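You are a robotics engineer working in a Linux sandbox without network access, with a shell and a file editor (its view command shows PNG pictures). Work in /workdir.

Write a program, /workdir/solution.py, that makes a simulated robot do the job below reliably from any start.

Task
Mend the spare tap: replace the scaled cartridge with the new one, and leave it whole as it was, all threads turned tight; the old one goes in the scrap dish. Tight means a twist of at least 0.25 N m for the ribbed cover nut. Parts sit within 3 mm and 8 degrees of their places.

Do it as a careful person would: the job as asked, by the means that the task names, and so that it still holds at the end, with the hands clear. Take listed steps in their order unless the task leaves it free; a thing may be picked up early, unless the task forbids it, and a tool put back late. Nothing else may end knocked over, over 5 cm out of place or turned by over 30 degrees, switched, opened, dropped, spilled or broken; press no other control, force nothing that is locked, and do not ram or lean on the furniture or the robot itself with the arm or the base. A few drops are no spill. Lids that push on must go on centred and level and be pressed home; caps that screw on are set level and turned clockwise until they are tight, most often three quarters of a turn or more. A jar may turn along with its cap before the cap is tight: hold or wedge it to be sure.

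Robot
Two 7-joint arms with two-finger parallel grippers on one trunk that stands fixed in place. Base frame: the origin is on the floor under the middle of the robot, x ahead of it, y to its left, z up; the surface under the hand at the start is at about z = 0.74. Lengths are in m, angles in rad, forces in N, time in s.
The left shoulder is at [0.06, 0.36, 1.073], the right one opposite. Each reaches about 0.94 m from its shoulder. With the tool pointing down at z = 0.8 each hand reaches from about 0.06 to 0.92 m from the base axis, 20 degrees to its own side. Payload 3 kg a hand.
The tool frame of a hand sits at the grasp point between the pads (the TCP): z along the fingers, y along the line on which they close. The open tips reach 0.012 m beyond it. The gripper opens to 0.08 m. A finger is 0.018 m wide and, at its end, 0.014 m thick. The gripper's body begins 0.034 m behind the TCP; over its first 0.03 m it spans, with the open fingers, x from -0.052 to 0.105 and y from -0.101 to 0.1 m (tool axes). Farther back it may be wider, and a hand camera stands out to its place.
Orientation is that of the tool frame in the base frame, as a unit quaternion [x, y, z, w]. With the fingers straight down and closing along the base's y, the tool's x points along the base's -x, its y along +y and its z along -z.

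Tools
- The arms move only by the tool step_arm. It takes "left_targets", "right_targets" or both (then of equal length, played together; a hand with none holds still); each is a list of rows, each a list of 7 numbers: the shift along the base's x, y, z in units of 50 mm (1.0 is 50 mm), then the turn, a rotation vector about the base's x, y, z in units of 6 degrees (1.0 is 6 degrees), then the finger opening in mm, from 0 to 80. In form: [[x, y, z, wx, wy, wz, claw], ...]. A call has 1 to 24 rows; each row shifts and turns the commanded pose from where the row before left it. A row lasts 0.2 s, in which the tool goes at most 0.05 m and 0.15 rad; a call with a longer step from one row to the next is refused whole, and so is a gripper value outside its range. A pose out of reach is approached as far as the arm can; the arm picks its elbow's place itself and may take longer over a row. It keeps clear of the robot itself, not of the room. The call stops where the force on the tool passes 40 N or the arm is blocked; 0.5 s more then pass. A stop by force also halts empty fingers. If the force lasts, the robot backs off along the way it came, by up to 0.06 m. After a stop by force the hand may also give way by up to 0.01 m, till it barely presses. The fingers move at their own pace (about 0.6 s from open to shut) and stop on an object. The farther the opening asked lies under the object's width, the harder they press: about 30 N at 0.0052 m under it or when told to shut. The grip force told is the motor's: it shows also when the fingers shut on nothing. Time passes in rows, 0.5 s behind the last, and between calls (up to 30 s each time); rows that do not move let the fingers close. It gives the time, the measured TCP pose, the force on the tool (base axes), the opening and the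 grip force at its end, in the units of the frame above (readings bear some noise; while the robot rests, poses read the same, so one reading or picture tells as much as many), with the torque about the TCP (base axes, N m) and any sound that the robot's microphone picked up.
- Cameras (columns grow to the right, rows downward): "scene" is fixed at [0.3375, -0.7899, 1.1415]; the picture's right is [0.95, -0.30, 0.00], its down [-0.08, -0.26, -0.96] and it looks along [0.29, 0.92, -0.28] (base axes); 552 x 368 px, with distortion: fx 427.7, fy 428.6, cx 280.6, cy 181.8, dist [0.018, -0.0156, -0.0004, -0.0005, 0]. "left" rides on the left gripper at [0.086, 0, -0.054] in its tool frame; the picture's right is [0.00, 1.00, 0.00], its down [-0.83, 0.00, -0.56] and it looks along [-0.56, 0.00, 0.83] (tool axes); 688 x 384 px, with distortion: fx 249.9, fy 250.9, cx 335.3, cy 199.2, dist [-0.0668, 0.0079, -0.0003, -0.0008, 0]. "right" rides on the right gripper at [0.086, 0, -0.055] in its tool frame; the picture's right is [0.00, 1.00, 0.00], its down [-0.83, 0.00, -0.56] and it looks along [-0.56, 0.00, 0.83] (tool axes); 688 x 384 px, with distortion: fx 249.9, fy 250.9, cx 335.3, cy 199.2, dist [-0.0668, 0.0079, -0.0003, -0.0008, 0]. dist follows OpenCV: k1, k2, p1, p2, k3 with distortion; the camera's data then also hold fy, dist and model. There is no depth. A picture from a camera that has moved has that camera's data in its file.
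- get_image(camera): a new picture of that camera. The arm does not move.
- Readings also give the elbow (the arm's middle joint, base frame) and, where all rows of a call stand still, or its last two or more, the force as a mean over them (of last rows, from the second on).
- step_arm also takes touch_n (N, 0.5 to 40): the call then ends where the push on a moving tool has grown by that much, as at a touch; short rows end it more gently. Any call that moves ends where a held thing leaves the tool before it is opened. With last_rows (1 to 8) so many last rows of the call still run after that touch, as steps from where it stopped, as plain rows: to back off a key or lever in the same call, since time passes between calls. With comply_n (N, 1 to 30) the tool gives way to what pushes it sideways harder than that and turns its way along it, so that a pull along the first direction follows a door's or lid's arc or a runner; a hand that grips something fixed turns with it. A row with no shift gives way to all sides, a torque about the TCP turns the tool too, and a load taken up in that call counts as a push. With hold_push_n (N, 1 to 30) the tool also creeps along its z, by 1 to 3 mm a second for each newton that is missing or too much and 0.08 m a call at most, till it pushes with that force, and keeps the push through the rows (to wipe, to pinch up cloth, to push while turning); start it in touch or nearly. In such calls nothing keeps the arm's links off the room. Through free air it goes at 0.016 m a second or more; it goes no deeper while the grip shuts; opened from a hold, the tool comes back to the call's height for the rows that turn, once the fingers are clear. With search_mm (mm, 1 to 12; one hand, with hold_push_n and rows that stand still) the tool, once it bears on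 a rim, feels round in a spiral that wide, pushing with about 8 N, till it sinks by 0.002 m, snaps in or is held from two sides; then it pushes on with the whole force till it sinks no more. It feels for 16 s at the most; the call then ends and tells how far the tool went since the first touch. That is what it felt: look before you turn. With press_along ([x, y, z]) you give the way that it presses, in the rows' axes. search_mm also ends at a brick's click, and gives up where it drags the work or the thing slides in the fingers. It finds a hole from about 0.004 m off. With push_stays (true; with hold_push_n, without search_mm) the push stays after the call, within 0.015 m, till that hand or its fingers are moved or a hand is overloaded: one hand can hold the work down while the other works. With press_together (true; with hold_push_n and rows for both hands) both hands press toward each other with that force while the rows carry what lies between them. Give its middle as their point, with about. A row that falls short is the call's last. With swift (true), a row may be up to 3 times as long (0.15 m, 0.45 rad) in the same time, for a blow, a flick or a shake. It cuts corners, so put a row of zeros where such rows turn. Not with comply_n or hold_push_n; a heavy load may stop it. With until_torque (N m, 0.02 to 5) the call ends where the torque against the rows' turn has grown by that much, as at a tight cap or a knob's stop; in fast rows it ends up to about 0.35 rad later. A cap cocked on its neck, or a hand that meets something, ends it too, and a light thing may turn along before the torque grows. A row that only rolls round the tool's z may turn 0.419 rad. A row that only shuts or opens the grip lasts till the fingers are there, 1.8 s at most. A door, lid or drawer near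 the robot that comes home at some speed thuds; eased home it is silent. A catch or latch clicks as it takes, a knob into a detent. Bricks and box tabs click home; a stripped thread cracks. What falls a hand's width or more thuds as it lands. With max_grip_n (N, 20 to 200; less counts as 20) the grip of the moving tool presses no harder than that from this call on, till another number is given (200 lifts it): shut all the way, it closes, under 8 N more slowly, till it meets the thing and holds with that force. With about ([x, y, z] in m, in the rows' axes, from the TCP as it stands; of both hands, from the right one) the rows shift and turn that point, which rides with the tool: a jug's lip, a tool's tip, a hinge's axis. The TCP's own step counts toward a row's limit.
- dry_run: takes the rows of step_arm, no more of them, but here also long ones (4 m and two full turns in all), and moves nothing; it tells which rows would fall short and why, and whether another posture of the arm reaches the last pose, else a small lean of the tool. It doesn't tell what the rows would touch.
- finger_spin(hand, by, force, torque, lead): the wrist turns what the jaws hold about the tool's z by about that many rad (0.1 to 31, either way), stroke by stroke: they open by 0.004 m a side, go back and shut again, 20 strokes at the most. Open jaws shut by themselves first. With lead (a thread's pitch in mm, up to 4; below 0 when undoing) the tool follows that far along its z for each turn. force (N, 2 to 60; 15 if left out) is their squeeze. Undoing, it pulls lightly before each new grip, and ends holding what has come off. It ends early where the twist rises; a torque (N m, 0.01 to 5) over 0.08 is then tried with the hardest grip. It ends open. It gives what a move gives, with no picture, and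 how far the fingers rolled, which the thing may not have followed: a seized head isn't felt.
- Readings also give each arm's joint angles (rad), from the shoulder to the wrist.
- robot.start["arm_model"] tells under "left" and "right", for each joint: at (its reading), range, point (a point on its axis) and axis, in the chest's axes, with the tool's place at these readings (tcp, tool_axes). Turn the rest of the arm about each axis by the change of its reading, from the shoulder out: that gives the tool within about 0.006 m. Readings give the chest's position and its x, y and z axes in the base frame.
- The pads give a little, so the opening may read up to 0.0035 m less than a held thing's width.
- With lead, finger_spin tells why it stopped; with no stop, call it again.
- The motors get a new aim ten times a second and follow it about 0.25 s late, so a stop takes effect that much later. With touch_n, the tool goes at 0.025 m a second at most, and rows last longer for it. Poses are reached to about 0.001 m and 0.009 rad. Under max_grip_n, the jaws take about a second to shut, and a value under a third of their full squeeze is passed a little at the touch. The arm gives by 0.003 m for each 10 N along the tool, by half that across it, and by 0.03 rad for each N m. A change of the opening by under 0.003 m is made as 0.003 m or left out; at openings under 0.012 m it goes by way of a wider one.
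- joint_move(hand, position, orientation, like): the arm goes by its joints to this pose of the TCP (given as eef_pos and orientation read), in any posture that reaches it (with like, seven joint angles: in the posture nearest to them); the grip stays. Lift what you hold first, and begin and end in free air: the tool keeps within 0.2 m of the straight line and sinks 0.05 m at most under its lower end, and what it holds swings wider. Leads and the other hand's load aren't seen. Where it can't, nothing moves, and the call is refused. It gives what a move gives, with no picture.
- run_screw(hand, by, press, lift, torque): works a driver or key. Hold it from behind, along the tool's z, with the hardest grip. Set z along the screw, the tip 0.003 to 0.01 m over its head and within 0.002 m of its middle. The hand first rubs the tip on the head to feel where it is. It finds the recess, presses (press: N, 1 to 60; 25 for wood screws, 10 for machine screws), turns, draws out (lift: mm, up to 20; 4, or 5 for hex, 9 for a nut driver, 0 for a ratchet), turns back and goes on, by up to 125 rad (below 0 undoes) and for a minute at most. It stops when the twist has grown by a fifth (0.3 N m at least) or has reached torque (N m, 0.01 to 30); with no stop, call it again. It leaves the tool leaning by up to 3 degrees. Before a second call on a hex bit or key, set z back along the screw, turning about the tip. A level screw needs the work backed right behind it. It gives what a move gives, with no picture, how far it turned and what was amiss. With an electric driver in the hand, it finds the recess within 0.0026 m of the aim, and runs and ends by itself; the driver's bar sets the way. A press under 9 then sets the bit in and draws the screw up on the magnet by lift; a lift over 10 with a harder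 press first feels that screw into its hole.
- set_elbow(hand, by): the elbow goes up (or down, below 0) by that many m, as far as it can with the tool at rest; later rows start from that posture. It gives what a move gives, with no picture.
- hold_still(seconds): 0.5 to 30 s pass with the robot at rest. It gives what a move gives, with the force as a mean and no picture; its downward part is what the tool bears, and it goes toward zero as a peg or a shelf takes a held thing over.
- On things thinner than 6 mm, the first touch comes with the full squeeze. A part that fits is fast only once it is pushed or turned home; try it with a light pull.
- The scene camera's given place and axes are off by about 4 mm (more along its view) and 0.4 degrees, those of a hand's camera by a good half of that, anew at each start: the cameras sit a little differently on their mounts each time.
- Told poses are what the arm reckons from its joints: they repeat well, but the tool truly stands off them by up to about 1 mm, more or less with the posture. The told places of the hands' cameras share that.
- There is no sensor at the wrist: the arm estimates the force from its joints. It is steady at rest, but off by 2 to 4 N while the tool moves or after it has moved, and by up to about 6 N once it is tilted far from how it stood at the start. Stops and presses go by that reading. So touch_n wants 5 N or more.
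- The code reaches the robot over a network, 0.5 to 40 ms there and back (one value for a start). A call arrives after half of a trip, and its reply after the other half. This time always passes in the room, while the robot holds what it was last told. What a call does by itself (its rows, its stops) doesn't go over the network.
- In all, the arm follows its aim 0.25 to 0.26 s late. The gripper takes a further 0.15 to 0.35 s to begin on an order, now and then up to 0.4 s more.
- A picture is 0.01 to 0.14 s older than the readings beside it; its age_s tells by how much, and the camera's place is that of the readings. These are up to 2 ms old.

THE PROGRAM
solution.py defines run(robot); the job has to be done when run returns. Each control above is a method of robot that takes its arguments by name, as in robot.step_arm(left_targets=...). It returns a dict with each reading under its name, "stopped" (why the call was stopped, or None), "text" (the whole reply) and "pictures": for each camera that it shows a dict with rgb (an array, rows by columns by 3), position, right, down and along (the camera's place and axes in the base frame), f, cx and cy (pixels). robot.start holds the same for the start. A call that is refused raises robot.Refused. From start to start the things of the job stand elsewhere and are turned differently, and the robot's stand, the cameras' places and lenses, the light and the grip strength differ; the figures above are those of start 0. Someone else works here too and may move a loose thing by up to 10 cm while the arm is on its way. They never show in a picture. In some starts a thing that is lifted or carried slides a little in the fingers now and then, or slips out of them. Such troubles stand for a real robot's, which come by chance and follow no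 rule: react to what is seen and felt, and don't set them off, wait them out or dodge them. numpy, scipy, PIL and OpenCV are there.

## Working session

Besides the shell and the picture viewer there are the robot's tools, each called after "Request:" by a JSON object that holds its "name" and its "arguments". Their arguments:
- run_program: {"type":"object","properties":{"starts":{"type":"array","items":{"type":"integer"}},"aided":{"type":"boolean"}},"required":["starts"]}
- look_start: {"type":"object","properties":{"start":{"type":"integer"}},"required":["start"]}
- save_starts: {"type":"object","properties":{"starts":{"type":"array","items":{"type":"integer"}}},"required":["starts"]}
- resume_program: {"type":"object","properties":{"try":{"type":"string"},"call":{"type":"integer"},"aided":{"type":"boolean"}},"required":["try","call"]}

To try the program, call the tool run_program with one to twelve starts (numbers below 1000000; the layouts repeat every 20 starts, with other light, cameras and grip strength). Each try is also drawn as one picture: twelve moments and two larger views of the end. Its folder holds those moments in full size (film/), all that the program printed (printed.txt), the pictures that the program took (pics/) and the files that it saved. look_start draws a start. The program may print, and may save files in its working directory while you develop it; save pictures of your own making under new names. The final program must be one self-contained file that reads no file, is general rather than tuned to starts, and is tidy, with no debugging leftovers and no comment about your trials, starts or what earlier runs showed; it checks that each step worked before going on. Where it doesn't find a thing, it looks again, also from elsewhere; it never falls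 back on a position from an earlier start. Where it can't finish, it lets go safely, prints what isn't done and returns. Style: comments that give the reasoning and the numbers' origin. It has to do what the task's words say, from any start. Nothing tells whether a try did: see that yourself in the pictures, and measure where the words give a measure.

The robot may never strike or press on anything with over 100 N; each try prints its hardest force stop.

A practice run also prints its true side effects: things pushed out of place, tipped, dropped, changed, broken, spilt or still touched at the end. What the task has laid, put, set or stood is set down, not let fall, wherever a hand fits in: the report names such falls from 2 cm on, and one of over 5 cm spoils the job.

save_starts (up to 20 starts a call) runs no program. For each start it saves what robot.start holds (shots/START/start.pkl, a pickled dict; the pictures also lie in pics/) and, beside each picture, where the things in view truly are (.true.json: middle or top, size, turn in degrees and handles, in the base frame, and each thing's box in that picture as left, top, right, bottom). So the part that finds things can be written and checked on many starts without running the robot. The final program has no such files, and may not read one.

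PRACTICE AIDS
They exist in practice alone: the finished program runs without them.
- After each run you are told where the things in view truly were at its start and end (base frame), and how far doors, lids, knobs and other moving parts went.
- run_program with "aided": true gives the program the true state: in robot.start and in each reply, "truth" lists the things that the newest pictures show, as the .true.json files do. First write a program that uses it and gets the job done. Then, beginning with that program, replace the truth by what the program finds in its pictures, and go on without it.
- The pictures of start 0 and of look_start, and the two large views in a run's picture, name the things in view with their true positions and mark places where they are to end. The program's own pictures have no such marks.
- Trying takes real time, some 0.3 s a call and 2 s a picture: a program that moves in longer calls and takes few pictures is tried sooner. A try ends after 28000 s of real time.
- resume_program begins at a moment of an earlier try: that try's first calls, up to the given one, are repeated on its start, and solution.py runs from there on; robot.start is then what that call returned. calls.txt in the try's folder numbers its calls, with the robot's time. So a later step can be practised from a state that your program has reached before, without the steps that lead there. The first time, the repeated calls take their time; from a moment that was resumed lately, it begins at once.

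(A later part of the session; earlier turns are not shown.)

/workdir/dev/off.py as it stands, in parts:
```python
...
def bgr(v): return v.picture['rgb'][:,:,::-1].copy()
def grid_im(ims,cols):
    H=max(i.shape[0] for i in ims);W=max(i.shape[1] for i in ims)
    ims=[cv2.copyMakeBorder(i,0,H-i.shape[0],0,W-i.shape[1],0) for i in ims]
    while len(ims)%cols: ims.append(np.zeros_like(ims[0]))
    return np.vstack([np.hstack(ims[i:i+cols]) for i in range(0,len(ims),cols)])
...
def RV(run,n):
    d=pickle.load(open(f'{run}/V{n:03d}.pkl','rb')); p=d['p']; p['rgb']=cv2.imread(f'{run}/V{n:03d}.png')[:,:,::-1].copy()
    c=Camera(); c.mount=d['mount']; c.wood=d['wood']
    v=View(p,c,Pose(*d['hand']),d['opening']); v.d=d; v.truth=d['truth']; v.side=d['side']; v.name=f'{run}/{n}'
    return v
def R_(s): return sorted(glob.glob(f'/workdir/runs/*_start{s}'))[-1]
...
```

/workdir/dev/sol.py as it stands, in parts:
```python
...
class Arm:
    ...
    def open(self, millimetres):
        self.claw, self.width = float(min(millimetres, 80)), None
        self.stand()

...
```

```bash
cd /workdir && cat src/g_job.py
```

```text
# ---------------------------------------------------------------- the job

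SWING = 100                       # a stroke on the nut goes this far either side of the middle of the wrist's range
STROKE = PITCH * 2 * SWING / 360  # what the nut travels in one
TIGHT = 0.35                      # N m: the 0.25 asked for, and 0.1 for the error of the torque's estimate


class Job(Bench):
    """Each step tells whether its check has shown it to be done; if not, it is called again."""

    def __init__(self, robot):
        super().__init__(robot)
        self.ready = False     # all parts have been found
        self.scrapped = False  # the scaled cartridge has been set down in the dish
        self.zero = None       # what feel gives on the tight nut: the error of this arm's heights at the tap

    # ------------------------------------------------------------ finding things

    def prepare(self):
        """Maps the bench and finds the tap, the dish and the spare before anything is touched."""
        self.tap, self.parts = None, {}
        for arm in self.arms:
            self.park(arm)
        views = self.survey(0.04 if len(self.cells) else 0.0)
        standing, self.cells = carve(views)
        self.fixed = np.zeros((0, 3))
        dots = self.spot_tap(views)
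        if dots is None:
            return False
        dishes, spares = self.candidates(views, DISH), self.candidates(views, NEW)
        if not (dishes and spares):
            return False
        # The tap and the spare have shapes of their own, so their blurred shadows are taken out of the map.
        standing = standing[cKDTree(self.obstacles()[:, :2]).query(standing[:, :2])[0] > 0.03]
        self.parts[DISH], self.fixed = dishes[0], standing
        # One arm does it all, so that its errors cancel: the one with the shorter reach to the farthest place.
        places = [at(pose.origin, TABLE + 0.06) for pose in (self.tap, dishes[0], spares[0])]
        self.main = min(self.arms, key=lambda arm: max(np.linalg.norm(place - arm.shoulder) for place in places))
        if not self.measure_tap(dots):
            return False
        for guess in spares[:3]:
            self.fixed = standing[apart(standing, guess @ NEW.middle) > 0.034]
            pose = self.inspect(NEW, guess @ NEW.middle)
            if pose:
                self.parts[NEW], self.ready = pose, True
                return True
        return False

    def place_tap(self, dots, yaw):
        self.tap = Pose(rot('z', yaw), at(dots, TABLE))
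        self.parts.update({model: self.seated(model) for model in (OLD, NUT, HANDLE)})

    def spot_tap(self, views):
        """The pair of dots that most views agree on, anywhere in both arms' reach. Anything at another height,
        like the drawings on the leaflets, falls on a different place in each view."""
        pairs = [(strength, (red + blue) / 2, heading(red - blue) + 90) for view in views
                 for strength, red, blue in dot_pairs(view, np.array([0.55, 0.0, DOTS_Z]), 0.3, 3)]
        if not pairs:
            return None
        votes = [sum(s for s, p, y in pairs if apart(p, point) < 0.012 and abs(wrap(y - yaw)) < 30)
                 for _, point, yaw in pairs]
        _, dots, yaw = pairs[int(np.argmax(votes))]
        self.place_tap(dots, yaw)
        return dots

    def measure_tap(self, dots):
        """Five close views of the dots, across half a turn of the wrist, part the camera's error from their place."""
        self.use(self.main)
        arm, views = self.arm, []
        for turn, tilt, distance in ((-90, 20, 0.15), (-90, -10, 0.13), (0, 10, 0.13), (90, 25, 0.2), (90, -5, 0.13)):
            self.travel(looking_at(dots, arm.easy_yaw(dots) - turn * arm.side, tilt, distance))
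            views.append(arm.look())
        seen = sightings(views, dots)
        if len(seen) < 4:
            return False
        dots, yaw, misfit = solve_dots(seen, dots, arm.camera)
        self.place_tap(dots, yaw)
        return misfit < 1.0

    # ------------------------------------------------------------ taking the tap apart

    def take_off(self, model):
        """Takes a part off the tap, if it is on it, and sets it aside."""
        if self.on_tap(self.parts[model]):
            if not (self.unscrew() if model is NUT else self.pick(model)):
                self.find(model)
                return False
            self.put_aside()
        return True

    def on_nut(self, rise, turn):
        """The stance round the nut when it is this far above its seat, turned from the middle of the wrist's range."""
        point = self.seated(NUT) @ (0, 0, NUT.hold[0] + rise)
        return stance(point, self.main.easy_yaw(point) + turn)

    def grip_nut(self, where, arriving=False):
        """Grips the nut, coming down on it or swinging back round it with 6 mm to spare on each side."""
        arm = self.arm
        if arriving:
            arm.claw = 70
            self.travel(raised(where, 0.04))
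            if arm.lower(where, 8.0):
                raise Blocked()
        else:
            arm.open(64)
        arm.settle(where)
        if not arm.grip(NUT.hold[1]):
            raise Blocked()

    def free_hand(self):
        """Lets go of something that is fixed."""
        arm = self.arm
        arm.open(max(arm.claw, arm.opening * 1000 + 16))
        arm.go(drawn_back(arm.here, 0.06), step=0.02)

    def centre_on_nut(self):
        """Gripping the fixed nut draws the hand onto its axis along the closing line; three headings fix the axis."""
        arm, lines, reached = self.arm, [], []
        for turn in (SWING, 0, -SWING):
            self.grip_nut(self.on_nut(0, turn), arriving=not lines)
            lines.append(arm.pose.axes[:2, 1])
            reached.append(lines[-1] @ arm.pose.origin[:2])
        self.tap = Pose(self.tap.axes, at(np.linalg.lstsq(np.array(lines), np.array(reached), rcond=None)[0], TABLE))

    def unscrew(self):
        """Turns the nut off in strokes that rise with the thread. From the last half turn on, each ends with a pull
        of 4 mm: a nut that is still on its thread leaves that to the arm's give, some 8 N, and doesn't come."""
        arm, felt = self.main, self.feel(NUT)
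        untouched = self.zero is None
        if untouched:
            self.centre_on_nut()
            self.zero = felt
        rise = max(felt - self.zero, 0)
        for stroke in range(12):  # twice the strokes that the thread takes
            self.grip_nut(self.on_nut(rise, -SWING), arriving=stroke == 0 and not untouched)
            if stroke or rise < THREAD:
                rise += STROKE * (rise < THREAD)
                arm.move(self.on_nut(rise, SWING), pressing=True)
            if rise > THREAD - PITCH / 2:
                end = as_stance(arm.aim, arm.here[3])
                arm.move(raised(end, 0.004), step=0.002, pressing=True)
                if arm.height > end[2] + 0.0025:
                    self.take(NUT, arm.pose @ Pose(DOWN, (0, 0, NUT.hold[0])))
                    return True
                arm.move(end, step=0.002, pressing=True)
        self.free_hand()
        return False

    def scrap_old(self):
        """Sets the scaled cartridge down in the dish; the next call then has to see it there. One that has fallen
        in is set down properly, if it can be had. A touch over 8 mm above the bottom is the dish's rim."""
        dish, pose = self.find(DISH), self.find(OLD)
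        inside = self.in_dish(pose @ (0, 0, OLD.waist[0]))
        if (inside and self.scrapped) or not self.pick(OLD):
            return inside
        spots = [(-0.3 * np.hypot(x, y), dish @ (x, y, 0.004)) for x in (-0.022, 0, 0.022) for y in (-0.011, 0, 0.011)]
        self.scrapped = self.set_down(spots, self.arm.here[4], 0.008)
        return False

    # ------------------------------------------------------------ putting it together

    def fetch(self, model):
        """Takes a part upright in the main hand, and gives the stance in which it is home. Where that can't be done
        at once, the part is first taken off the tap, turned over or moved into the open, and the answer is None."""
        def home(arm, grasp):
            return arm.stance_for(self.seated(model) @ grasp.inverse())

        def suits(arm, where):  # the wrist has to have the turn left that brings a key or a lever into line
            return -0.06 * (model is not NUT and arm.strain(home(arm, tool(where).inverse() @ pose)) > 0.9)

        pose = self.find(model)
        if self.on_tap(pose):
            self.take_off(model)
        elif not pose.upright:
            self.turn_over(model)
        elif self.pick(model, suits):
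            if self.arm is self.main and abs(self.arm.here[4]) < 5:
                return self.on_nut(0, SWING) if model is NUT else home(self.arm, self.grasp)
            self.put_aside()
        return None

    def lower_onto_tap(self, home):
        """Lines the held part up 4 mm over its entry and lowers it until it touches, at the latest 6 mm past home."""
        arm, clear = self.arm, self.entry(self.held) - self.seated(self.held).origin[2]
        self.travel(raised(home, clear + 0.012))
        arm.settle(raised(home, clear + 0.004), step=0.01)
        arm.lower(raised(home, -0.006))

    def work_in(self, home, within, rim):
        """Where the held part has stopped short, feels round for the hole (0) while it is higher than rim, and turns
        it up to 12 degrees either way, in steps smaller than the key's play of 6. Tells how far it is above home."""
        arm = self.arm
        for turn in (0, 0, 4, 4, 4, -16, -4, -4, 0, 12):
            if arm.height - home[2] < within:
                break
            if turn:
                arm.turn(turn, hold_push_n=6)
            elif arm.height - home[2] > rim:
                arm.stand(2, hold_push_n=8, search_mm=8)
        return arm.height - home[2]

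    def seat_new(self):
        """The cartridge only reaches its seat with the key in its slot, so its height shows that it sits right.
        It isn't let go unless it is well inside the bore, which is 30 mm deep."""
        home = self.fetch(NEW)
        if home is None:
            return False
        self.lower_onto_tap(home)
        if self.work_in(home, 0.0015, 0.010) > 0.012:
            return False
        self.let_go(30)
        return abs(self.feel(NEW) - self.zero) < 0.002

    def twist(self):
        """Turns the nut on in steps of 3 degrees across one rib or more; the highest twist that it stands, against
        the reading with the fingers open. They slip on the ribs at about twice the twist asked for, sparing the thread.
        """
        arm, readings = self.arm, []
        for _ in range(12):
            arm.turn(-3)
            readings.append(arm.reading('torque')[2])
        arm.open(64)
        return max(readings) - arm.reading('torque')[2]

    def screw_nut_on(self):
        home = self.fetch(NUT)
        if home is None:
            return False
        arm = self.arm
        self.lower_onto_tap(home)
        self.let_go(64)
        # Let go, the nut should lie level on the start of its thread. If it stands over 2 mm higher it has caught
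        # on the rim: grips from two sides draw it onto the axis.
        rise = self.feel(NUT) - self.zero
        for turn in (SWING - 90, SWING) * 2:
            if rise < THREAD + 0.002:
                break
            self.grip_nut(self.on_nut(rise, turn), arriving=True)
            arm.lower(self.on_nut(0, turn))
            self.free_hand()
            rise = self.feel(NUT) - self.zero
        if not 0 <= rise < THREAD + 0.002:
            return False
        # The first two strokes bear down by 1 mm, so that the thread takes. It can't be tight before the fifth.
        for stroke in range(10):
            self.grip_nut(self.on_nut(rise, SWING), arriving=stroke == 0)
            rise = max(rise - STROKE, 0)
            stopped = arm.move(self.on_nut(rise - 0.001 * (stroke < 2), -SWING), pressing=True, until_torque=TIGHT)
            if stroke >= 4 and (stopped or stroke > 4) and self.twist() > TIGHT:
                self.free_hand()
                self.parts[NUT] = self.seated(NUT)
                return abs(self.feel(NUT) - self.zero) < PITCH / 2  # a cocked nut is stiff too, but stands higher
        return False

    def press_handle_on(self):
        """Sets the handle on the stem and presses it home with the fingertips; its detent takes 20 N. The catch
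        snaps as it takes, but may pop out again as a hard press ends, and a light touch then puts it back.
        The limits are those of the task, 3 mm and 8 degrees, less 3 degrees for the error of the pictures."""
        home = self.fetch(HANDLE)
        if home is None:
            return False
        arm = self.arm
        arm.heard = ''
        self.lower_onto_tap(home)
        if self.work_in(home, 0.003, 0.003) > 0.008:
            return False
        self.let_go(66)
        for push in (25, 0, 0, 30, 0, 0, 0):
            rise = self.feel(HANDLE, push) - self.zero
            if not push and arm.heard.rfind('snap') > arm.heard.rfind('pop'):
                break
        else:
            return False
        home = self.parts[HANDLE] = self.seated(HANDLE)
        arm.claw = 80
        views = self.views_of(home @ (0.04, 0, 0.03)) if abs(rise) < 0.003 else []  # the middle of the lever
        return bool(views) and abs(wrap(HANDLE.fit(views, home, (0, 0, 0, 0, 0, 6)).yaw - home.yaw)) < 5

    # ------------------------------------------------------------ carrying on after a mishap

    def recover(self):
        """After a failed attempt: what is still held is set down, and what has slipped is found again."""
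        arm = self.arm
        if self.held:
            arm.stand()  # empty fingers get the time to shut
        if self.held and arm.opening > 0.004:
            arm.width = arm.opening
            arm.go(raised(arm.here, 0.04), step=0.008)
            self.put_aside()
        elif arm.claw == 0 and arm.opening > 0.004:
            self.free_hand()
        self.fallen |= {self.held} - {None}
        self.held = self.grasp = None
        for model in (HANDLE, NUT, OLD, NEW):
            if self.ready and model not in self.parts:
                self.find(model)

    def persist(self, step, attempts):
        """Repeats a step until its own check says that it has worked."""
        for _ in range(attempts):
            try:
                self.recover()
                if step():
                    return True
            except (Slipped, Blocked, self.robot.Refused):
                continue
        return False

    def withdraw(self):
        self.arm.open(80)
        self.park(self.arm)
        return True

    def mend(self):
        """Setting a fallen part upright uses up to four attempts, so the later steps are given more of them."""
        steps = [('find the tap, the dish and the spare', self.prepare, 3),
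                 ('pull the handle off', lambda: self.take_off(HANDLE), 6),
                 ('unscrew the cover nut', lambda: self.take_off(NUT), 6),
                 ('put the scaled cartridge in the dish', self.scrap_old, 10),
                 ('seat the new cartridge', self.seat_new, 14),
                 ('screw the cover nut tight', self.screw_nut_on, 14),
                 ('press the handle on', self.press_handle_on, 14),
                 ('see that no fall has upset the dish', lambda: self.fallen <= {OLD} or self.scrap_old(), 4)]
        try:
            while steps and self.persist(*steps[0][1:]):
                steps.pop(0)
        except Missing as name:
            print(f'The {name} is nowhere to be seen.')
        finally:
            self.ready = False
            self.persist(self.withdraw, 3)
            print('Not done: ' + '; '.join(step[0] for step in steps) + '.' if steps else 'The tap is mended.')


def run(robot):
    Job(robot).mend()
```

```bash
cd /workdir && cat src/d_map.py src/e_arm.py && cat dev/debug.py dev/fake.py dev/p.py dev/S dev/K dev/L dev/off.py
```

```text
# ---------------------------------------------------------------- what is in the way

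CELL = 0.01

# Boxes round the hand in its tool frame (mm), which with the fingers fill the spans that the robot's description gives.
BODY = np.array([[(-21, -102, -110), (21, 102, -34)],      # the gripper's body
                 [(-53, -18, -80), (-20, 18, -43)],        # its plug
                 [(72, -18, -82), (96, 18, -47)],          # the camera
                 [(90, -18, -82), (107, 18, -58)],
                 [(20, -8, -97), (80, 8, -65)],            # the camera's bracket
                 [(-45, -90, -160), (45, 45, -108)],       # the flange
                 [(-70, -70, -300), (70, 70, -150)]]) / 1000  # the wrist


def carve(views):
    """What stands on the bench (points on its skin) and the bench's own cells. A cell is empty if any view sees
    wood or the low red dish through it; what is left, and is joined to the bench, is taken to be solid."""
    xs, ys, zs = np.arange(0.1, 1.0, CELL), np.arange(-0.6, 0.6, CELL), np.arange(TABLE + 0.003, 1.02, CELL)
    cells = np.stack(np.meshgrid(xs, ys, zs, indexing='ij'), -1)
    free, looks = np.zeros(cells.shape[:3], bool), np.zeros(cells.shape[:3], int)
    for view in views:
        wood = (np.maximum(view.shows('wood'), view.shows('red')) > 0).astype(np.uint8)
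        # Two pixels are given up all round, for the error of the camera's mount.
        wood = cv2.erode(cv2.morphologyEx(wood, cv2.MORPH_CLOSE, np.ones((2, 2))), np.ones((5, 5))).astype(np.float32)
        value, seen = view.sample(wood, cells.reshape(len(xs) * len(ys), -1, 3))
        free |= (value > 0.5).reshape(free.shape)
        looks += seen.reshape(free.shape)
    # The bench is the rectangle round the largest bare patch, less 2 cm all round.
    patches, _ = ndimage.label(ndimage.binary_opening(free[..., 0], iterations=2))
    bare = patches == np.bincount(patches.ravel())[1:].argmax() + 1
    bench = np.zeros(bare.shape, np.uint8)
    corners = cv2.boxPoints(cv2.minAreaRect(np.argwhere(bare)[:, ::-1].astype(np.float32)))
    cv2.fillConvexPoly(bench, np.round(corners).astype(np.int32), 1)
    bench = ndimage.binary_erosion(bench, iterations=2)
    layers = np.logical_and.accumulate(~free & (looks >= 1) & bench[..., None], axis=2).sum(2)
    # The leaflets, alone over 13 cm tall, have wood-coloured drawings on them: the slits that those cut are filled.
    closed = ndimage.grey_closing(layers, 5)
    solid = np.arange(len(zs)) < np.where(closed > 13, closed, layers)[..., None]
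    skin = solid & ~ndimage.binary_erosion(solid)
    return cells[skin], cells[..., 0, :][bench]


def clearance(pose, opening, obstacles, load=None):
    """The least gap between the hand (with the box that it carries) and the bench or the obstacles, up to 4 cm.
    The bench's height is sure and the fingers are meant to come close, so those gaps count for 4 and 5 mm more."""
    gap = opening / 2
    finger = np.array([[(-0.0095, gap, -TIPS), (0.0095, gap + 0.014, TIPS)],
                       [(-0.013, gap + 0.002, -0.034), (0.013, gap + 0.028, -TIPS)]])
    boxes = np.concatenate([finger, finger * (1, -1, 1), BODY] + ([] if load is None else [[load]]))
    middles, halves = boxes.mean(1), abs(boxes[:, 1] - boxes[:, 0]) / 2
    gaps = (pose @ middles)[:, 2] - halves @ abs(pose.axes[2]) - TABLE + 0.004
    local = pose.inverse() @ obstacles
    local = local[(abs(local[:, :2]) < 0.15).all(1) & (local[:, 2] < 0.11)]
    if len(local):
        outside = abs(local[:, None] - middles) - halves
        gaps = np.minimum(gaps, (np.linalg.norm(np.maximum(outside, 0), axis=2) + np.minimum(outside.max(2), 0)).min(0))
    gaps[:4] += 0.005
    return min(float(gaps.min()), 0.04)


# ---------------------------------------------------------------- an arm

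class Slipped(Exception):
    """The part has left the fingers."""


class Blocked(Exception):
    """The hand met something or didn't get where it was sent."""


class Missing(Exception):
    """A part is nowhere to be seen."""


def stance(point, yaw, tilt=0.0):
    """A hand pose as five numbers: the TCP, the heading, and the lean about the closing line (above 0: camera up).
    The heading isn't wrapped, so it also tells how far the wrist is wound."""
    return np.array([*point, yaw, tilt], float)


def tool(where):
    return Pose(rot('z', where[3]) @ rot('y', where[4]) @ DOWN, where[:3])


def as_stance(pose, near):
    """The stance of a tool pose, with the heading that is nearest to near."""
    yaw = near + wrap(heading(pose.axes[:, 1]) - 90 - near)
    lean = rot('z', -yaw) @ pose.axes @ DOWN
    return stance(pose.origin, yaw, np.degrees(np.arctan2(lean[0, 2], lean[2, 2])))


def raised(where, by):
    return where + (0, 0, by, 0, 0)


def drawn_back(where, by):
    return where - (*(by * tool(where).axes[:, 2]), 0, 0)


def legs(start, waypoints):
    """The straight pieces of a way, without those that lead nowhere."""
    pairs = list(zip([start, *waypoints], waypoints))
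    return [(a, b) for a, b in pairs if abs(b - a).max() > 1e-6] or pairs[-1:]


def between(start, goal, step, turn):
    """Stances from after start up to goal, at most step metres and turn degrees apart."""
    change = goal - start
    count = int(np.ceil(max(np.linalg.norm(change[:3]) / step, np.hypot(*change[3:]) / turn, 1e-6)))
    return [start + change * (k + 1) / count for k in range(count)]


class Arm:
    """One arm. Both share the newest readings."""

    def __init__(self, robot, name, readings):
        self.robot, self.name, self.readings = robot, name, readings
        self.side = 1 if name == 'left' else -1
        self.shoulder = np.array([0.06, 0.36 * self.side, 1.073])
        self.camera = Camera()
        self.claw = min(self.opening * 1000, 80)  # the opening asked for, in mm
        self.width = None                         # the opening on the part that is held
        self.aim = self.pose                      # the pose last commanded
        self.heard = ''
        self.posture = list(self.reading('joint angles'))

    def reading(self, name):
        return self.readings[f'{self.name}_{name}']

    @property
    def pose(self):
        return Pose(Rotation.from_quat(self.reading('orientation')).as_matrix(), self.reading('eef_pos'))

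    @property
    def opening(self):
        return self.reading('opening')

    @property
    def height(self):
        return self.reading('eef_pos')[2]

    @property
    def here(self):
        """The present stance. The wrist's two rolling joints tell which full turn the heading is in."""
        joints = self.reading('joint angles')
        wrist = self.side * np.degrees(joints[6] + joints[4] * np.cos(joints[5]))
        return as_stance(self.pose, heading(self.pose.origin - self.shoulder) + wrist)

    def short_of(self, where):
        return np.linalg.norm(self.pose.origin - where[:3])

    def easy_yaw(self, point):
        """The heading at which the last joint is in the middle of its range (-209 to 119 degrees)."""
        return heading(point[:3] - self.shoulder) - 45 * self.side

    def stance_for(self, pose):
        return as_stance(pose, self.easy_yaw(pose.origin))

    def strain(self, where):
        """Below 1 where the arm should reach this stance; the lower, the easier. By the arm's model the last joint
        turns 164 degrees either way, and the wrist, 0.207 m behind the TCP, gets 0.23 to 0.8 m from the shoulder."""
        span = np.linalg.norm(drawn_back(where, 0.207)[:3] - self.shoulder)
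        return max(abs(where[3] - self.easy_yaw(where)) / 150, (span - 0.5) / 0.3, (0.5 - span) / 0.27)

    def rows(self, start, stances):
        """Rows for step_arm, in its units of 50 mm and 6 degrees."""
        rows = []
        for pose in map(tool, stances):
            turn = Rotation.from_matrix(pose.axes @ start.axes.T).as_rotvec(degrees=True)
            rows.append([float(x) for x in (*(pose.origin - start.origin) / 0.05, *turn / 6, self.claw)])
            start = pose
        return rows

    def rehearse(self, waypoints):
        """What a dry run says about this way, in steps so long that a way there and back fits into 24 rows."""
        stances = [s for a, b in legs(self.here, waypoints) for s in between(a, b, 0.3, 40)]
        try:
            return self.robot.dry_run(**{f'{self.name}_targets': self.rows(self.pose, stances)})['text']
        except self.robot.Refused:
            return 'fall short'

    def note(self, reply):
        """Takes in a reply. Fingers that have closed by more than the pads give (3.5 mm) have lost their part."""
        self.readings.update(reply)
        self.heard += ''.join(line for line in reply['text'].split('\n') if line.startswith('heard'))
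        if self.width and self.opening < self.width - 0.004:
            self.width = None
            raise Slipped()
        return reply

    def play(self, rows, **options):
        """Runs rows, 24 a call; tells why they were stopped, or None."""
        for first in range(0, len(rows), 24):
            reply = self.note(self.robot.step_arm(**{f'{self.name}_targets': rows[first:first + 24]}, **options))
            if reply['stopped'] or 'hold_push_n' in options:
                self.aim = self.pose
                return reply['stopped']
        return None

    def move(self, *waypoints, step=0.04, pressing=False, **options):
        """Goes through waypoints, 7.5 degrees a row at most (8.6 are allowed), and waits a row at each corner so as
        not to cut it. In free air the way starts from the measured pose, so errors don't add up; while pressing it
        starts from the last aim, so the push is kept."""
        start = self.aim if pressing else self.pose
        stances = [s for a, b in legs(as_stance(start, self.here[3]), waypoints)
                   for s in between(a, b, step, 7.5) + [b]]
        self.aim = tool(waypoints[-1])
        return self.play(self.rows(start, stances[:-1]), **options)

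    def go(self, *waypoints, **options):
        """A move that must arrive. One that starts from a push falls short by the arm's give and is made good."""
        stopped = self.move(*waypoints, **options)
        if not stopped and self.short_of(waypoints[-1]) > 0.004:
            stopped = self.move(waypoints[-1], **options)
        if stopped or self.short_of(waypoints[-1]) > 0.01:
            raise Blocked()

    def settle(self, where, **options):
        """Goes there and trims what the arm is off, to half a millimetre: the fits leave 1.5 mm of play."""
        self.go(where, **options)
        for _ in range(3):
            off = self.here - where
            if np.linalg.norm(off[:3]) < 0.0005 and np.hypot(*off[3:]) < 0.5:
                break
            self.go(where)

    def lower(self, where, push=6.0):
        """Goes towards where at 1 cm a second, so that the lag of 0.25 s adds only 5 N to a touch; tells whether
        there was one. The push is just above the error of the force's estimate."""
        return bool(self.move(where, step=0.002, touch_n=push))

    def stand(self, count=1, **options):
        return self.play([[0.0] * 6 + [self.claw]] * count, **options)

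    def turn(self, degrees, **options):
        """Turns about the vertical, 2 degrees a row, and waits for the arm to follow."""
        count = int(np.ceil(abs(degrees) / 2))
        self.aim = Pose(rot('z', degrees) @ self.aim.axes, self.aim.origin)
        self.play([[0.0] * 5 + [degrees / count / 6, self.claw]] * count + [[0.0] * 6 + [self.claw]] * 3, **options)

    def unwind(self):
        """Rises clear of everything and goes by the joints into the posture that the arm began with."""
        here = self.here
        self.move(raised(here, PARKED - here[2]))
        goal = tool(stance(at(here, PARKED), self.easy_yaw(here)))
        self.note(self.robot.joint_move(hand=self.name, position=goal.origin.tolist(), like=self.posture,
                                        orientation=Rotation.from_matrix(goal.axes).as_quat().tolist()))

    def open(self, millimetres):
        self.claw, self.width = float(min(millimetres, 80)), None
        self.stand()

    def grip(self, width):
        """Shuts the fingers; tells whether they hold something of this width (the pads give up to 3.5 mm, and a
        rib or a key adds 3)."""
        self.claw = 0.0
        self.stand()
        self.width = self.opening if -0.004 < self.opening - width < 0.005 else None
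        return self.width is not None

    def look(self):
        reply = self.note(self.robot.get_image(camera=self.name))
        return View(reply['pictures'][self.name], self.camera, self.pose, self.opening)


# ---------------- development only ----------------
import pickle as _pk, traceback as _tb, time as _tm
np.set_printoptions(precision=4, suppress=True, linewidth=170)
_S = dict(n=0, truth={}, log=open('log.txt', 'w'), job=None, depth=0, t=0, calls=0)
def LOG(*a):
    print('%4.0f' % _S['t'] + '  ' * _S['depth'], *a, file=_S['log'], flush=True)
def _f(x):
    if isinstance(x, Pose):
        return 'P(%s y%.1f l%.1f%s)' % ((x.origin * 1000).round(1), x.yaw, x.lean, ' ag%.2f ex%.0f []' % (x.agrees, x.explains) if x.explains else '')
    if isinstance(x, (Model, Arm)): return x.name
    if isinstance(x, View): return 'V%d' % x.n
    if isinstance(x, np.ndarray): return str(np.r_[x[:3] * 1000, x[3:]].round(1)) if x.shape in ((5,), (3,)) else 'arr%s' % (x.shape,)
    if isinstance(x, (list, tuple)): return '[' + ','.join(map(_f, x[:2])) + (',..' if len(x) > 2 else '') + ']'
    if isinstance(x, float): return '%.4g' % x
    return '' if callable(x) else str(x)
def _truth(name):
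    key = {'cover nut': 'ribbed cover nut', 'handle': 'tap handle'}.get(name, name)
    t = _S['truth'].get(key)
    return 'T%s y%s t%s z%s @V%d' % (t.get('centre'), t.get('yaw'), t.get('tilt'), t.get('foot_top_z'), t['n']) if t else ''
def _wrap(cls, name, quiet=False):
    f = getattr(cls, name)
    def g(self, *a, **k):
        if not quiet: LOG(name + '(' + ', '.join(map(_f, a[:3])) + ')')
        _S['depth'] += 1
        try: r = f(self, *a, **k)
        except Exception as e:
            LOG('!!', name, repr(e)); raise
        finally: _S['depth'] -= 1
        m = next((x for x in a if isinstance(x, Model)), None) or getattr(self, 'held', None)
        extra = ''
        if cls is Arm:
            extra = '@%s F%s T%s op%.1f g%s' % (_f(self.here), self.reading('ft_force'), self.reading('torque')[2], self.opening * 1000, self.reading('grip_force'))
        elif m and name in ('inspect', 'in_hand', 'find'):
            extra = _truth(m.name) + (' hand ' + _f(self.arm.here) + ' grasp ' + _f(self.grasp) if name == 'in_hand' else '')
        if r is not None or quiet: LOG((name + '(' + ', '.join(map(_f, a[:2])) + ')' if quiet else '') + ' ->', _f(r), extra)
        return r
    setattr(cls, name, g)
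for _n in 'inspect survey pick set_down prepare take_off scrap_old seat_new screw_nut_on press_handle_on turn_over'.split(): _wrap(Job, _n)
for _n in 'feel plan_pick centre_on_nut candidates twist work_in'.split(): _wrap(Job, _n, True)
_fit = Model.fit
def fit(self, views, pose, spread, *a, **k):
    r = _fit(self, views, pose, spread, *a, **k)
    if self is HANDLE and spread == (0, 0, 0, 0, 0, 6): LOG('final handle', _f(r), _truth('handle'))
    return r
Model.fit = fit
for _n in ('lower', 'grip', 'turn', 'unwind'): _wrap(Arm, _n, True)
_note, _look = Arm.note, Arm.look
def note(self, reply):
    _S['t'] = reply.get('time_s', _S['t']); _S['calls'] += 1
    for line in reply['text'].split('\n'):
        if line.startswith(('heard', 'fingers rolled')): LOG('  <<', line)
        if 'out of reach' in line: LOG('  !! reach', line[-110:])
    if reply['stopped'] and 'as was asked' not in reply['stopped']: LOG('  << stopped', reply['stopped'][:110], reply.get(self.name + '_eef_pos'))
    t = reply.get('truth')
    for x in (t.get('things', []) if isinstance(t, dict) else t) or []:
        if 'centre' in x: _S['truth'][x['name']] = dict(x, n=_S['n'])
    return _note(self, reply)
def look(self):
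    v = _look(self); v.n = _S['n']; _S['n'] += 1
    p = dict(v.picture); rgb = p.pop('rgb'); job = _S['job']
    cv2.imwrite('V%03d.png' % v.n, rgb[:, :, ::-1])
    pl = lambda q: (q.axes, q.origin) if q else None
    _pk.dump(dict(p=p, side=self.name, hand=pl(self.pose), opening=self.opening, mount=self.camera.mount, wood=self.camera.wood,
                  truth={k: t for k, t in _S['truth'].items() if t['n'] == v.n}, tap=pl(job.tap), grasp=pl(job.grasp), parts={m.name: pl(q) for m, q in job.parts.items()}, held=job.held and job.held.name, fallen=[m.name for m in job.fallen]), open('V%03d.pkl' % v.n, 'wb'))
    return v
Arm.note, Arm.look = note, look
_init = Job.__init__
def init(self, robot): _S['job'] = self; _init(self, robot)
Job.__init__ = init
_run = run
def run(robot):
    t0 = _tm.time()
    try: _run(robot)
    except Exception:
        LOG(_tb.format_exc()); print(_tb.format_exc()[-150:])
    job = _S['job']
    _pk.dump((job.fixed, job.cells), open('map.pkl', 'wb'))
    LOG('END tap', _f(job.tap), job.main.name, 'mount', job.main.camera.mount, 'pics', _S['n'], 'real %.0f' % (_tm.time() - t0), 'cpu %.0f' % _tm.process_time())

# fake drops: PLAN = list of (model name, which carry of that model, share of the way)
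_F = dict(count={}, plan=None)
_travel = Job.travel
def travel(self, goal):
    if _F['plan'] is None:
        rng = np.random.default_rng(int(abs(self.robot.start['pictures']['scene']['position'][0]) * 1e6) + SEED)
        _F['plan'] = {key: rng.uniform(0.15, 0.9) for key in PLAN}
    if self.held:
        n = _F['count'][self.held.name] = _F['count'].get(self.held.name, 0) + 1
        share = _F['plan'].get((self.held.name, n))
        if share:
            arm = self.arm; pts = [arm.here] + self.route(goal)
            st = [s for a, b in zip(pts, pts[1:]) for s in between(a, b, 0.03, 7.5)]
            rows = arm.rows(arm.pose, st); k = max(1, int(share * len(rows)))
            LOG('FAKE drop', self.held.name, 'at', _f(st[k - 1]))
            w = arm.width * 1000; arm.width = None
            if k > 2: arm.play(rows[:k - 2])
            rest = rows[max(k - 2, 0):k + 2]
            for r in rest: r[6] = min(w + 8, 80)
            arm.play(rest); arm.stand(); arm.stand()
            raise Slipped()
    return _travel(self, goal)
Job.travel = travel
SEED = 1
PLAN = [('scaled cartridge', 1), ('new cartridge', 1)]
#!/bin/bash
# summary of the newest runs of these starts
for s in "$@"; do d=$(ls -d /workdir/runs/*_start$s | tail -1)
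echo "== $s $(tail -1 $d/log.txt | awk '{print $1"s",$9}') $(tail -1 $d/printed.txt | cut -c1-100)"
grep -E '!!|<< stopped|thud|crack|FAKE|turn_over\(|unwind' $d/log.txt | grep -v -E 'torque grew|it sank|!! (take_off|seat|screw|press|scrap|fetch|turn_over)' | sed 's/the force on the tool passed its limit at/LIMIT/; s/(the readings are from after.* \[/[/; s/; the commanded.* \[/ [/; s/  */ /g' | cut -c1-120 | head -${N:-10}
echo "   $(grep -E 'twist\(|work_in|final handle|feel\(' $d/log.txt | sed -E 's/.*twist.*-> /tw /; s/.*work_in.*-> /wi /; s/.*feel\((.).*-> /\1 /; s/.*final handle.*\] (y[-0-9.]+) .*(ag[-0-9.]+).* (y[-0-9.]+) t.*/H \1 \2 \3/' | awk '{if($1=="tw"||$1=="H")printf "%s; ",$0; else printf "%s %.1f; ",$1,$2*1000}')"
done
#!/usr/bin/env python3
# K start from to [max lines]: condensed log
import sys,glob,re
r=sorted(glob.glob(f'/workdir/runs/*_start{sys.argv[1]}'))[-1]; a,b=float(sys.argv[2]),float(sys.argv[3]); out=[]
for l in open(r+'/log.txt'):
    m=re.match(r'\s*(\d+)\s+(.*)',l)
    if not m or not a<=int(m.group(1))<=b: continue
    t,x=m.groups(); x=re.sub(r'\s+',' ',x); x=re.sub(r'(\d)\.\d*(?=[ \],)])',r'\1',x) if not re.search('feel|work_in|twist|^-> P|candid|grip',x) else x
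    if x.startswith('-> P'):
        q=re.match(r'-> P\(\[(.*?)\] y(\S+) l(\S+) (ag\S+ ex\S+).*?\) ?(.*)',x); x='=[%s] y%.0f l%.0f %s %s'%(' '.join('%.0f'%float(v) for v in q.group(1).split()),float(q.group(2)),float(q.group(3)),q.group(4),re.sub(r'0\.(\d+)',lambda m:str(round(float(m.group(0))*1000)),q.group(5)).replace(',',''))
    elif x.startswith('plan_pick'): x='plan '+(re.search(r'-> (.*)',x).group(1)[:14])
    elif x.startswith('lower'): q=re.match(r'lower\(\[(.*?)\].*-> (\w+) @\[(.*?)\]',x); x='low [%s] %s z%s'%(q.group(1).strip(),q.group(2)[0],q.group(3).split()[2])
    elif x.startswith('grip'): q=re.search(r'-> (\w+).*(op\S+)',x); x='grip %s %s'%(q.group(1)[0],q.group(2))
    elif x.startswith('candid'):
        if '-> []' not in x: continue
        x='no candidates'
    elif x.startswith(('inspect','pick(','-> True','-> False','-> [V','turn(')): continue
    elif x.startswith('set_down'): x='set_down tilt'+x.split(',')[-2]
    x=x.replace('the force on the tool passed its limit at','LIMIT').replace('stopped stopped in','').replace('; the commanded pose is now the measured one','')
    out.append(f'{t} {x[:130]}')
print(' | '.join(out[:int(sys.argv[4]) if len(sys.argv)>4 else 60]))
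#!/bin/bash
# L start from to [width]
d=$(ls -d /workdir/runs/*_start$1 | tail -1)
awk -v a=$2 -v b=$3 '$1>=a && $1<=b' $d/log.txt | sed 's/the force on the tool passed its limit at/LIMIT/; s/(the readings are from after.* \[/[/; s/  */ /g' | grep -v -E '^ ?[0-9]+ (plan_pick|find\(|pick\(|-> True)' | cut -c1-${4:-190}
import sys,pickle,json,glob,os,time
sys.path.insert(0,'/workdir/dev')
import numpy as np,cv2
np.set_printoptions(precision=4, suppress=True, linewidth=170)
src=''.join(open(f).read() for f in sorted(glob.glob('/workdir/src/[a-z]_*.py')))
open('/workdir/dev/sol.py','w').write(src)
from sol import *
def V(f,cams):
    p=pickle.load(open(f,'rb'))
    h=min(('left','right'),key=lambda h:np.linalg.norm(p[h+'_pos']-p['position']))
    v=View(p,cams.setdefault(h,Camera()),Pose(Rotation.from_quat(p[h+'_quat']).as_matrix(),p[h+'_pos']),p[h+'_opening'],p.get('holding',False)); v.side=h; v.name=f
    return v
def bgr(v): return v.picture['rgb'][:,:,::-1].copy()
def grid_im(ims,cols):
    H=max(i.shape[0] for i in ims);W=max(i.shape[1] for i in ims)
    ims=[cv2.copyMakeBorder(i,0,H-i.shape[0],0,W-i.shape[1],0) for i in ims]
    while len(ims)%cols: ims.append(np.zeros_like(ims[0]))
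    return np.vstack([np.hstack(ims[i:i+cols]) for i in range(0,len(ims),cols)])
def calib(views,guess,cam):
    obs=[]
    for v in views:
        q=dot_pairs(v,guess,0.02)
        if q: obs.append((v,v.project(np.array(q[0][1:]))[0]))
    def res(x):
        d=flat(x[3])*DOT_GAP/2; P=np.array([x[:3]+d,x[:3]-d]); m=x[4:]
        return np.r_[np.concatenate([(v.project(P,m)[0]-uv).ravel() for v,uv in obs])/0.5,m[:3]/0.002,m[3:]/0.005,(x[2]-DOTS_Z)/0.0005]
    s=least_squares(res,np.r_[guess,90,np.zeros(6)],loss='soft_l1',x_scale=np.r_[[1e-3]*3,1,[1e-3]*3,[3e-3]*3])
    cam.mount=s.x[4:]; return s.x
def overlay(v,model,pose,r=45,size=220):
    g,w=model.match([v],pose.axes[None],pose.origin[None])
    c=v.project((pose@model.middle)[None])[0][0]; k=size/(2*r)
    M=np.float32([[k,0,size/2-k*c[0]],[0,k,size/2-k*c[1]]])
    im=cv2.warpAffine(bgr(v),M,(size,size),flags=cv2.INTER_CUBIC); im2=im.copy()
    uv=v.project(pose@model.points)[0]
    for q,gg,ww in zip(uv,g[0],w[0]):
        if ww>0.02:
            x,y=(q-c)*k+size/2; cv2.circle(im2,(int(x),int(y)),1,(0,255,0) if gg>0 else (0,0,255),-1)
    return np.vstack([im,im2])
def RV(run,n):
    d=pickle.load(open(f'{run}/V{n:03d}.pkl','rb')); p=d['p']; p['rgb']=cv2.imread(f'{run}/V{n:03d}.png')[:,:,::-1].copy()
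    c=Camera(); c.mount=d['mount']; c.wood=d['wood']
    v=View(p,c,Pose(*d['hand']),d['opening']); v.d=d; v.truth=d['truth']; v.side=d['side']; v.name=f'{run}/{n}'
    return v
def R_(s): return sorted(glob.glob(f'/workdir/runs/*_start{s}'))[-1]
def mapim(run):
    P,B=pickle.load(open(run+'/map.pkl','rb'))
    H=np.zeros((90,120)); ij=lambda P:(np.round((P[:,0]-0.1)/CELL).astype(int),np.round((P[:,1]+0.6)/CELL).astype(int))
    H[ij(B)]=0.02; np.maximum.at(H,ij(P),P[:,2]-TABLE+0.03)
    return cv2.resize(cv2.applyColorMap(np.uint8(np.clip(H/0.33,0,1)*255),cv2.COLORMAP_TURBO),None,fx=5,fy=5,interpolation=0)
MODELS={m.name:m for m in (NEW,OLD,NUT,HANDLE,DISH)}
TN={'cover nut':'ribbed cover nut','handle':'tap handle'}
def bench_at(run,n):
    v=RV(run,n); j=Bench.__new__(Job); j.fixed,j.cells=pickle.load(open(run+'/map.pkl','rb'))
    j.tap=Pose(*v.d['tap']); j.parts={MODELS[k]:Pose(*q) for k,q in v.d['parts'].items()}; j.fallen={MODELS[k] for k in v.d.get('fallen',[])}; j.held=None
    return j
def PP(p,m): return 'mid%s l%.0f y%.0f ag%.2f ex%.0f'%(((p@m.middle)*1000).round(),p.lean,p.yaw,p.agrees,p.explains)
```

```bash
cd /workdir && dev/S 81 85 && grep -n -E 'scrap_old|Slipped' $(ls -d runs/*_start85 | tail -1)/log.txt | head -20; cat $(ls -d runs/*_start85 | tail -1)/printed.txt | tail -5; ls $(ls -d runs/*_start85 | tail -1) | grep -v -E '^V[0-9]' 
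```

```text
== 81 829s l0.0) Not done: press the handle on; see that no fall has upset the dish.
 606 << heard: thud
 606 << stopped stopped in row 8 (left hand): the held thing left the tool [0.3914, -0.0347, 0.9399]
 645 turn_over(handle)
 658 turn_over(handle)
 672 turn_over(handle)
 686 turn_over(handle)
 700 turn_over(handle)
 714 turn_over(handle)
 728 turn_over(handle)
 742 turn_over(handle)
   c 0.8; s 0.8; wi 1.8; n 0.8; c 6.3; tw 0.81 ; c 0.5; h -6.0; 
== 85 854s l0.0) The tap is mended.
 282 << heard: thud
 282 << stopped stopped in row 11 (left hand): the held thing left the tool [0.4385, -0.1691, 0.9447]
 282 !! set_down Slipped()
 623 << stopped stopped in row 5 (left hand): the held thing left the tool [0.4798, 0.1302, 0.9002]
 664 turn_over(handle)
 704 turn_over(handle)
   c 1.0; s 0.9; s -9.3; wi 0.6; n 1.2; c 6.9; tw 0.63 ; c 1.0; h -6.6; wi 1.4; h 2.6; h 1.5; H y-179.0 ag0.87 y-89.0; 
39: 247 scrap_old()
53: 282     !! set_down Slipped()
54: 282   !! scrap_old Slipped()
61: 308 scrap_old()
144: 623   !! press_handle_on Slipped()
199: 819 scrap_old()
The tap is mended.
calls.txt
film
film.png
log.txt
map.pkl
pics
printed.txt
solution.py
```

```bash
cd /workdir && dev/K 85 280 350; echo; dev/K 85 815 860; echo; dev/K 81 600 660; cat dev/ed.py
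```

```text
282 << heard: thud | 282 <<  row 11 (left hand): the held thing left the tool [0, -0, 0] | 282 !! set_down Slipped() | 282 !! scrap_old Slipped() | 294 low [518 -26 897 0 0] F z896 | 295 feel(scaled cartridge) -> -0.0093  | 308 =[449 -180 760] y138 l70 ag0.54 ex719 T[455 -213 772] y-133.0 t71 z[738 806] @V20 | 308 scrap_old() | 316 =[442 -170 740] y96 l0 ag0.66 ex5478 T[443 -172 751] y-84.0 t0 z[740 762] @V22 | 322 =[449 -181 762] y-163 l70 ag0.52 ex700 T[455 -213 772] y-133.0 t71 z[738 806] @V24 | 322 plan [-0,left,..]  | 336 low [454 -205 773 -77 20] T z791 | 338 seat_new() | 344 =[568 124 740] y39 l0 ag0.67 ex879 T[569 125 774] y126.0 t0 z[740 809] @V27 | 344 plan [0,left,..] 

819 final handle P([518 -26 869 ] y-179 l0 ag0 ex3215 []) T[0, -0, 0] y-89 t0 z[0, 0] @V56 | 819 scrap_old() | 826 =[443 -170 740] y-84 l0 ag0.64 ex5358 T[443 -172 751] y-84.0 t0 z[740 762] @V58 | 832 =[449 -180 760] y-129 l70 ag0.50 ex719 T[455 -213 772] y-133.0 t71 z[738 806] @V60 | 843 plan [-0,right,..]  | 854 END tap P([518 -26 740 ] y-179 l0) left mount [-0 -0 -0 0 -0 -0] pics 62 real 1111 cpu 98

603 grip T op43.7 | 606 << heard: thud | 606 <<  row 8 (left hand): the held thing left the tool [0, -0, 0] | 606 !! press_handle_on Slipped() | 616 low [468 74 907 0 0] F z909 | 617 feel(handle) -> -0.006  | 633 =[392 42 760] y150 l89 ag0.77 ex1211 T[346 43 758] y-4.0 t93 z[728 787] @V33 | 633 press_handle_on() | 645 =[392 42 760] y150 l90 ag0.78 ex1216 T[346 43 758] y-4.0 t93 z[728 787] @V35 | 645 turn_over(handle) | 645 plan None  | 645 press_handle_on() | 658 =[393 43 762] y150 l90 ag0.73 ex1136 T[346 43 758] y-4.0 t93 z[728 787] @V37 | 658 turn_over(handle) | 658 plan None  | 658 press_handle_on()
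A='src/e_arm.py'; F='src/f_bench.py'; G='src/g_job.py'; B='src/b_view.py'; C='src/c_model.py'; D='dev/debug.py'; H='src/a_head.py'; M='src/d_map.py'
def sub(f, a, b):
    s = open(f).read(); assert s.count(a) == 1, (f, a, s.count(a)); open(f, 'w').write(s.replace(a, b))
def cut(f, a, b, new):
    s = open(f).read(); assert s.count(a) == 1, (f, a, s.count(a)); i = s.index(a); j = s.index(b, i); open(f, 'w').write(s[:i] + new + s[j:])
```

```bash
cd /workdir && dev/L 85 322 340 260; sed -n '/^ *[0-9]* /p' runs/038_start85/calls.txt | awk '$0 ~ /32[2-9]\.|33[0-9]\./' | cut -c1-160 | head -12; cat > /tmp/a.py <<'E'
exec(open('dev/off.py').read())
r=R_(85)
ims=[bgr(RV(r,n)) for n in (23,24,25,61)]
cv2.imwrite('v/a.png',grid_im(ims,2))
E
python3 /tmp/a.py
```

```text
 322 candidates([V23,V24], scaled cartridge) -> [P([ 448.7 -180.7 761.5] y-162.6 l70.5 ag0.47 ex665 []),P([ 448.7 -180.6 761.6] y15.1 l71.0 ag0.47 ex658 []),..] 
 322 -> P([ 448.9 -180.9 761.5] y-162.8 l70.5 ag0.52 ex700 []) T[0.455, -0.213, 0.772] y-133.0 t71 z[0.738, 0.806] @V24
 336 lower([ 454.3 -205.3 773.6 -77.4 20. ], 8) -> True @[ 457.1 -210.9 791.3 -77.8 19.9] F[-0.5, -2.8, 3.0] T-0.22 op57.0 g0.0
 338 -> False 
 338 seat_new()
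 338 inspect(new cartridge, [567.6 124.5 765. ])
210 325.6 s dry_run
211 325.6 s dry_run
212 328.7 s step_arm
213 328.7 s get_image
214 334.0 s step_arm
215 335.9 s step_arm
216 336.6 s step_arm
217 337.8 s step_arm
218 338.3 s dry_run
219 338.3 s dry_run
```

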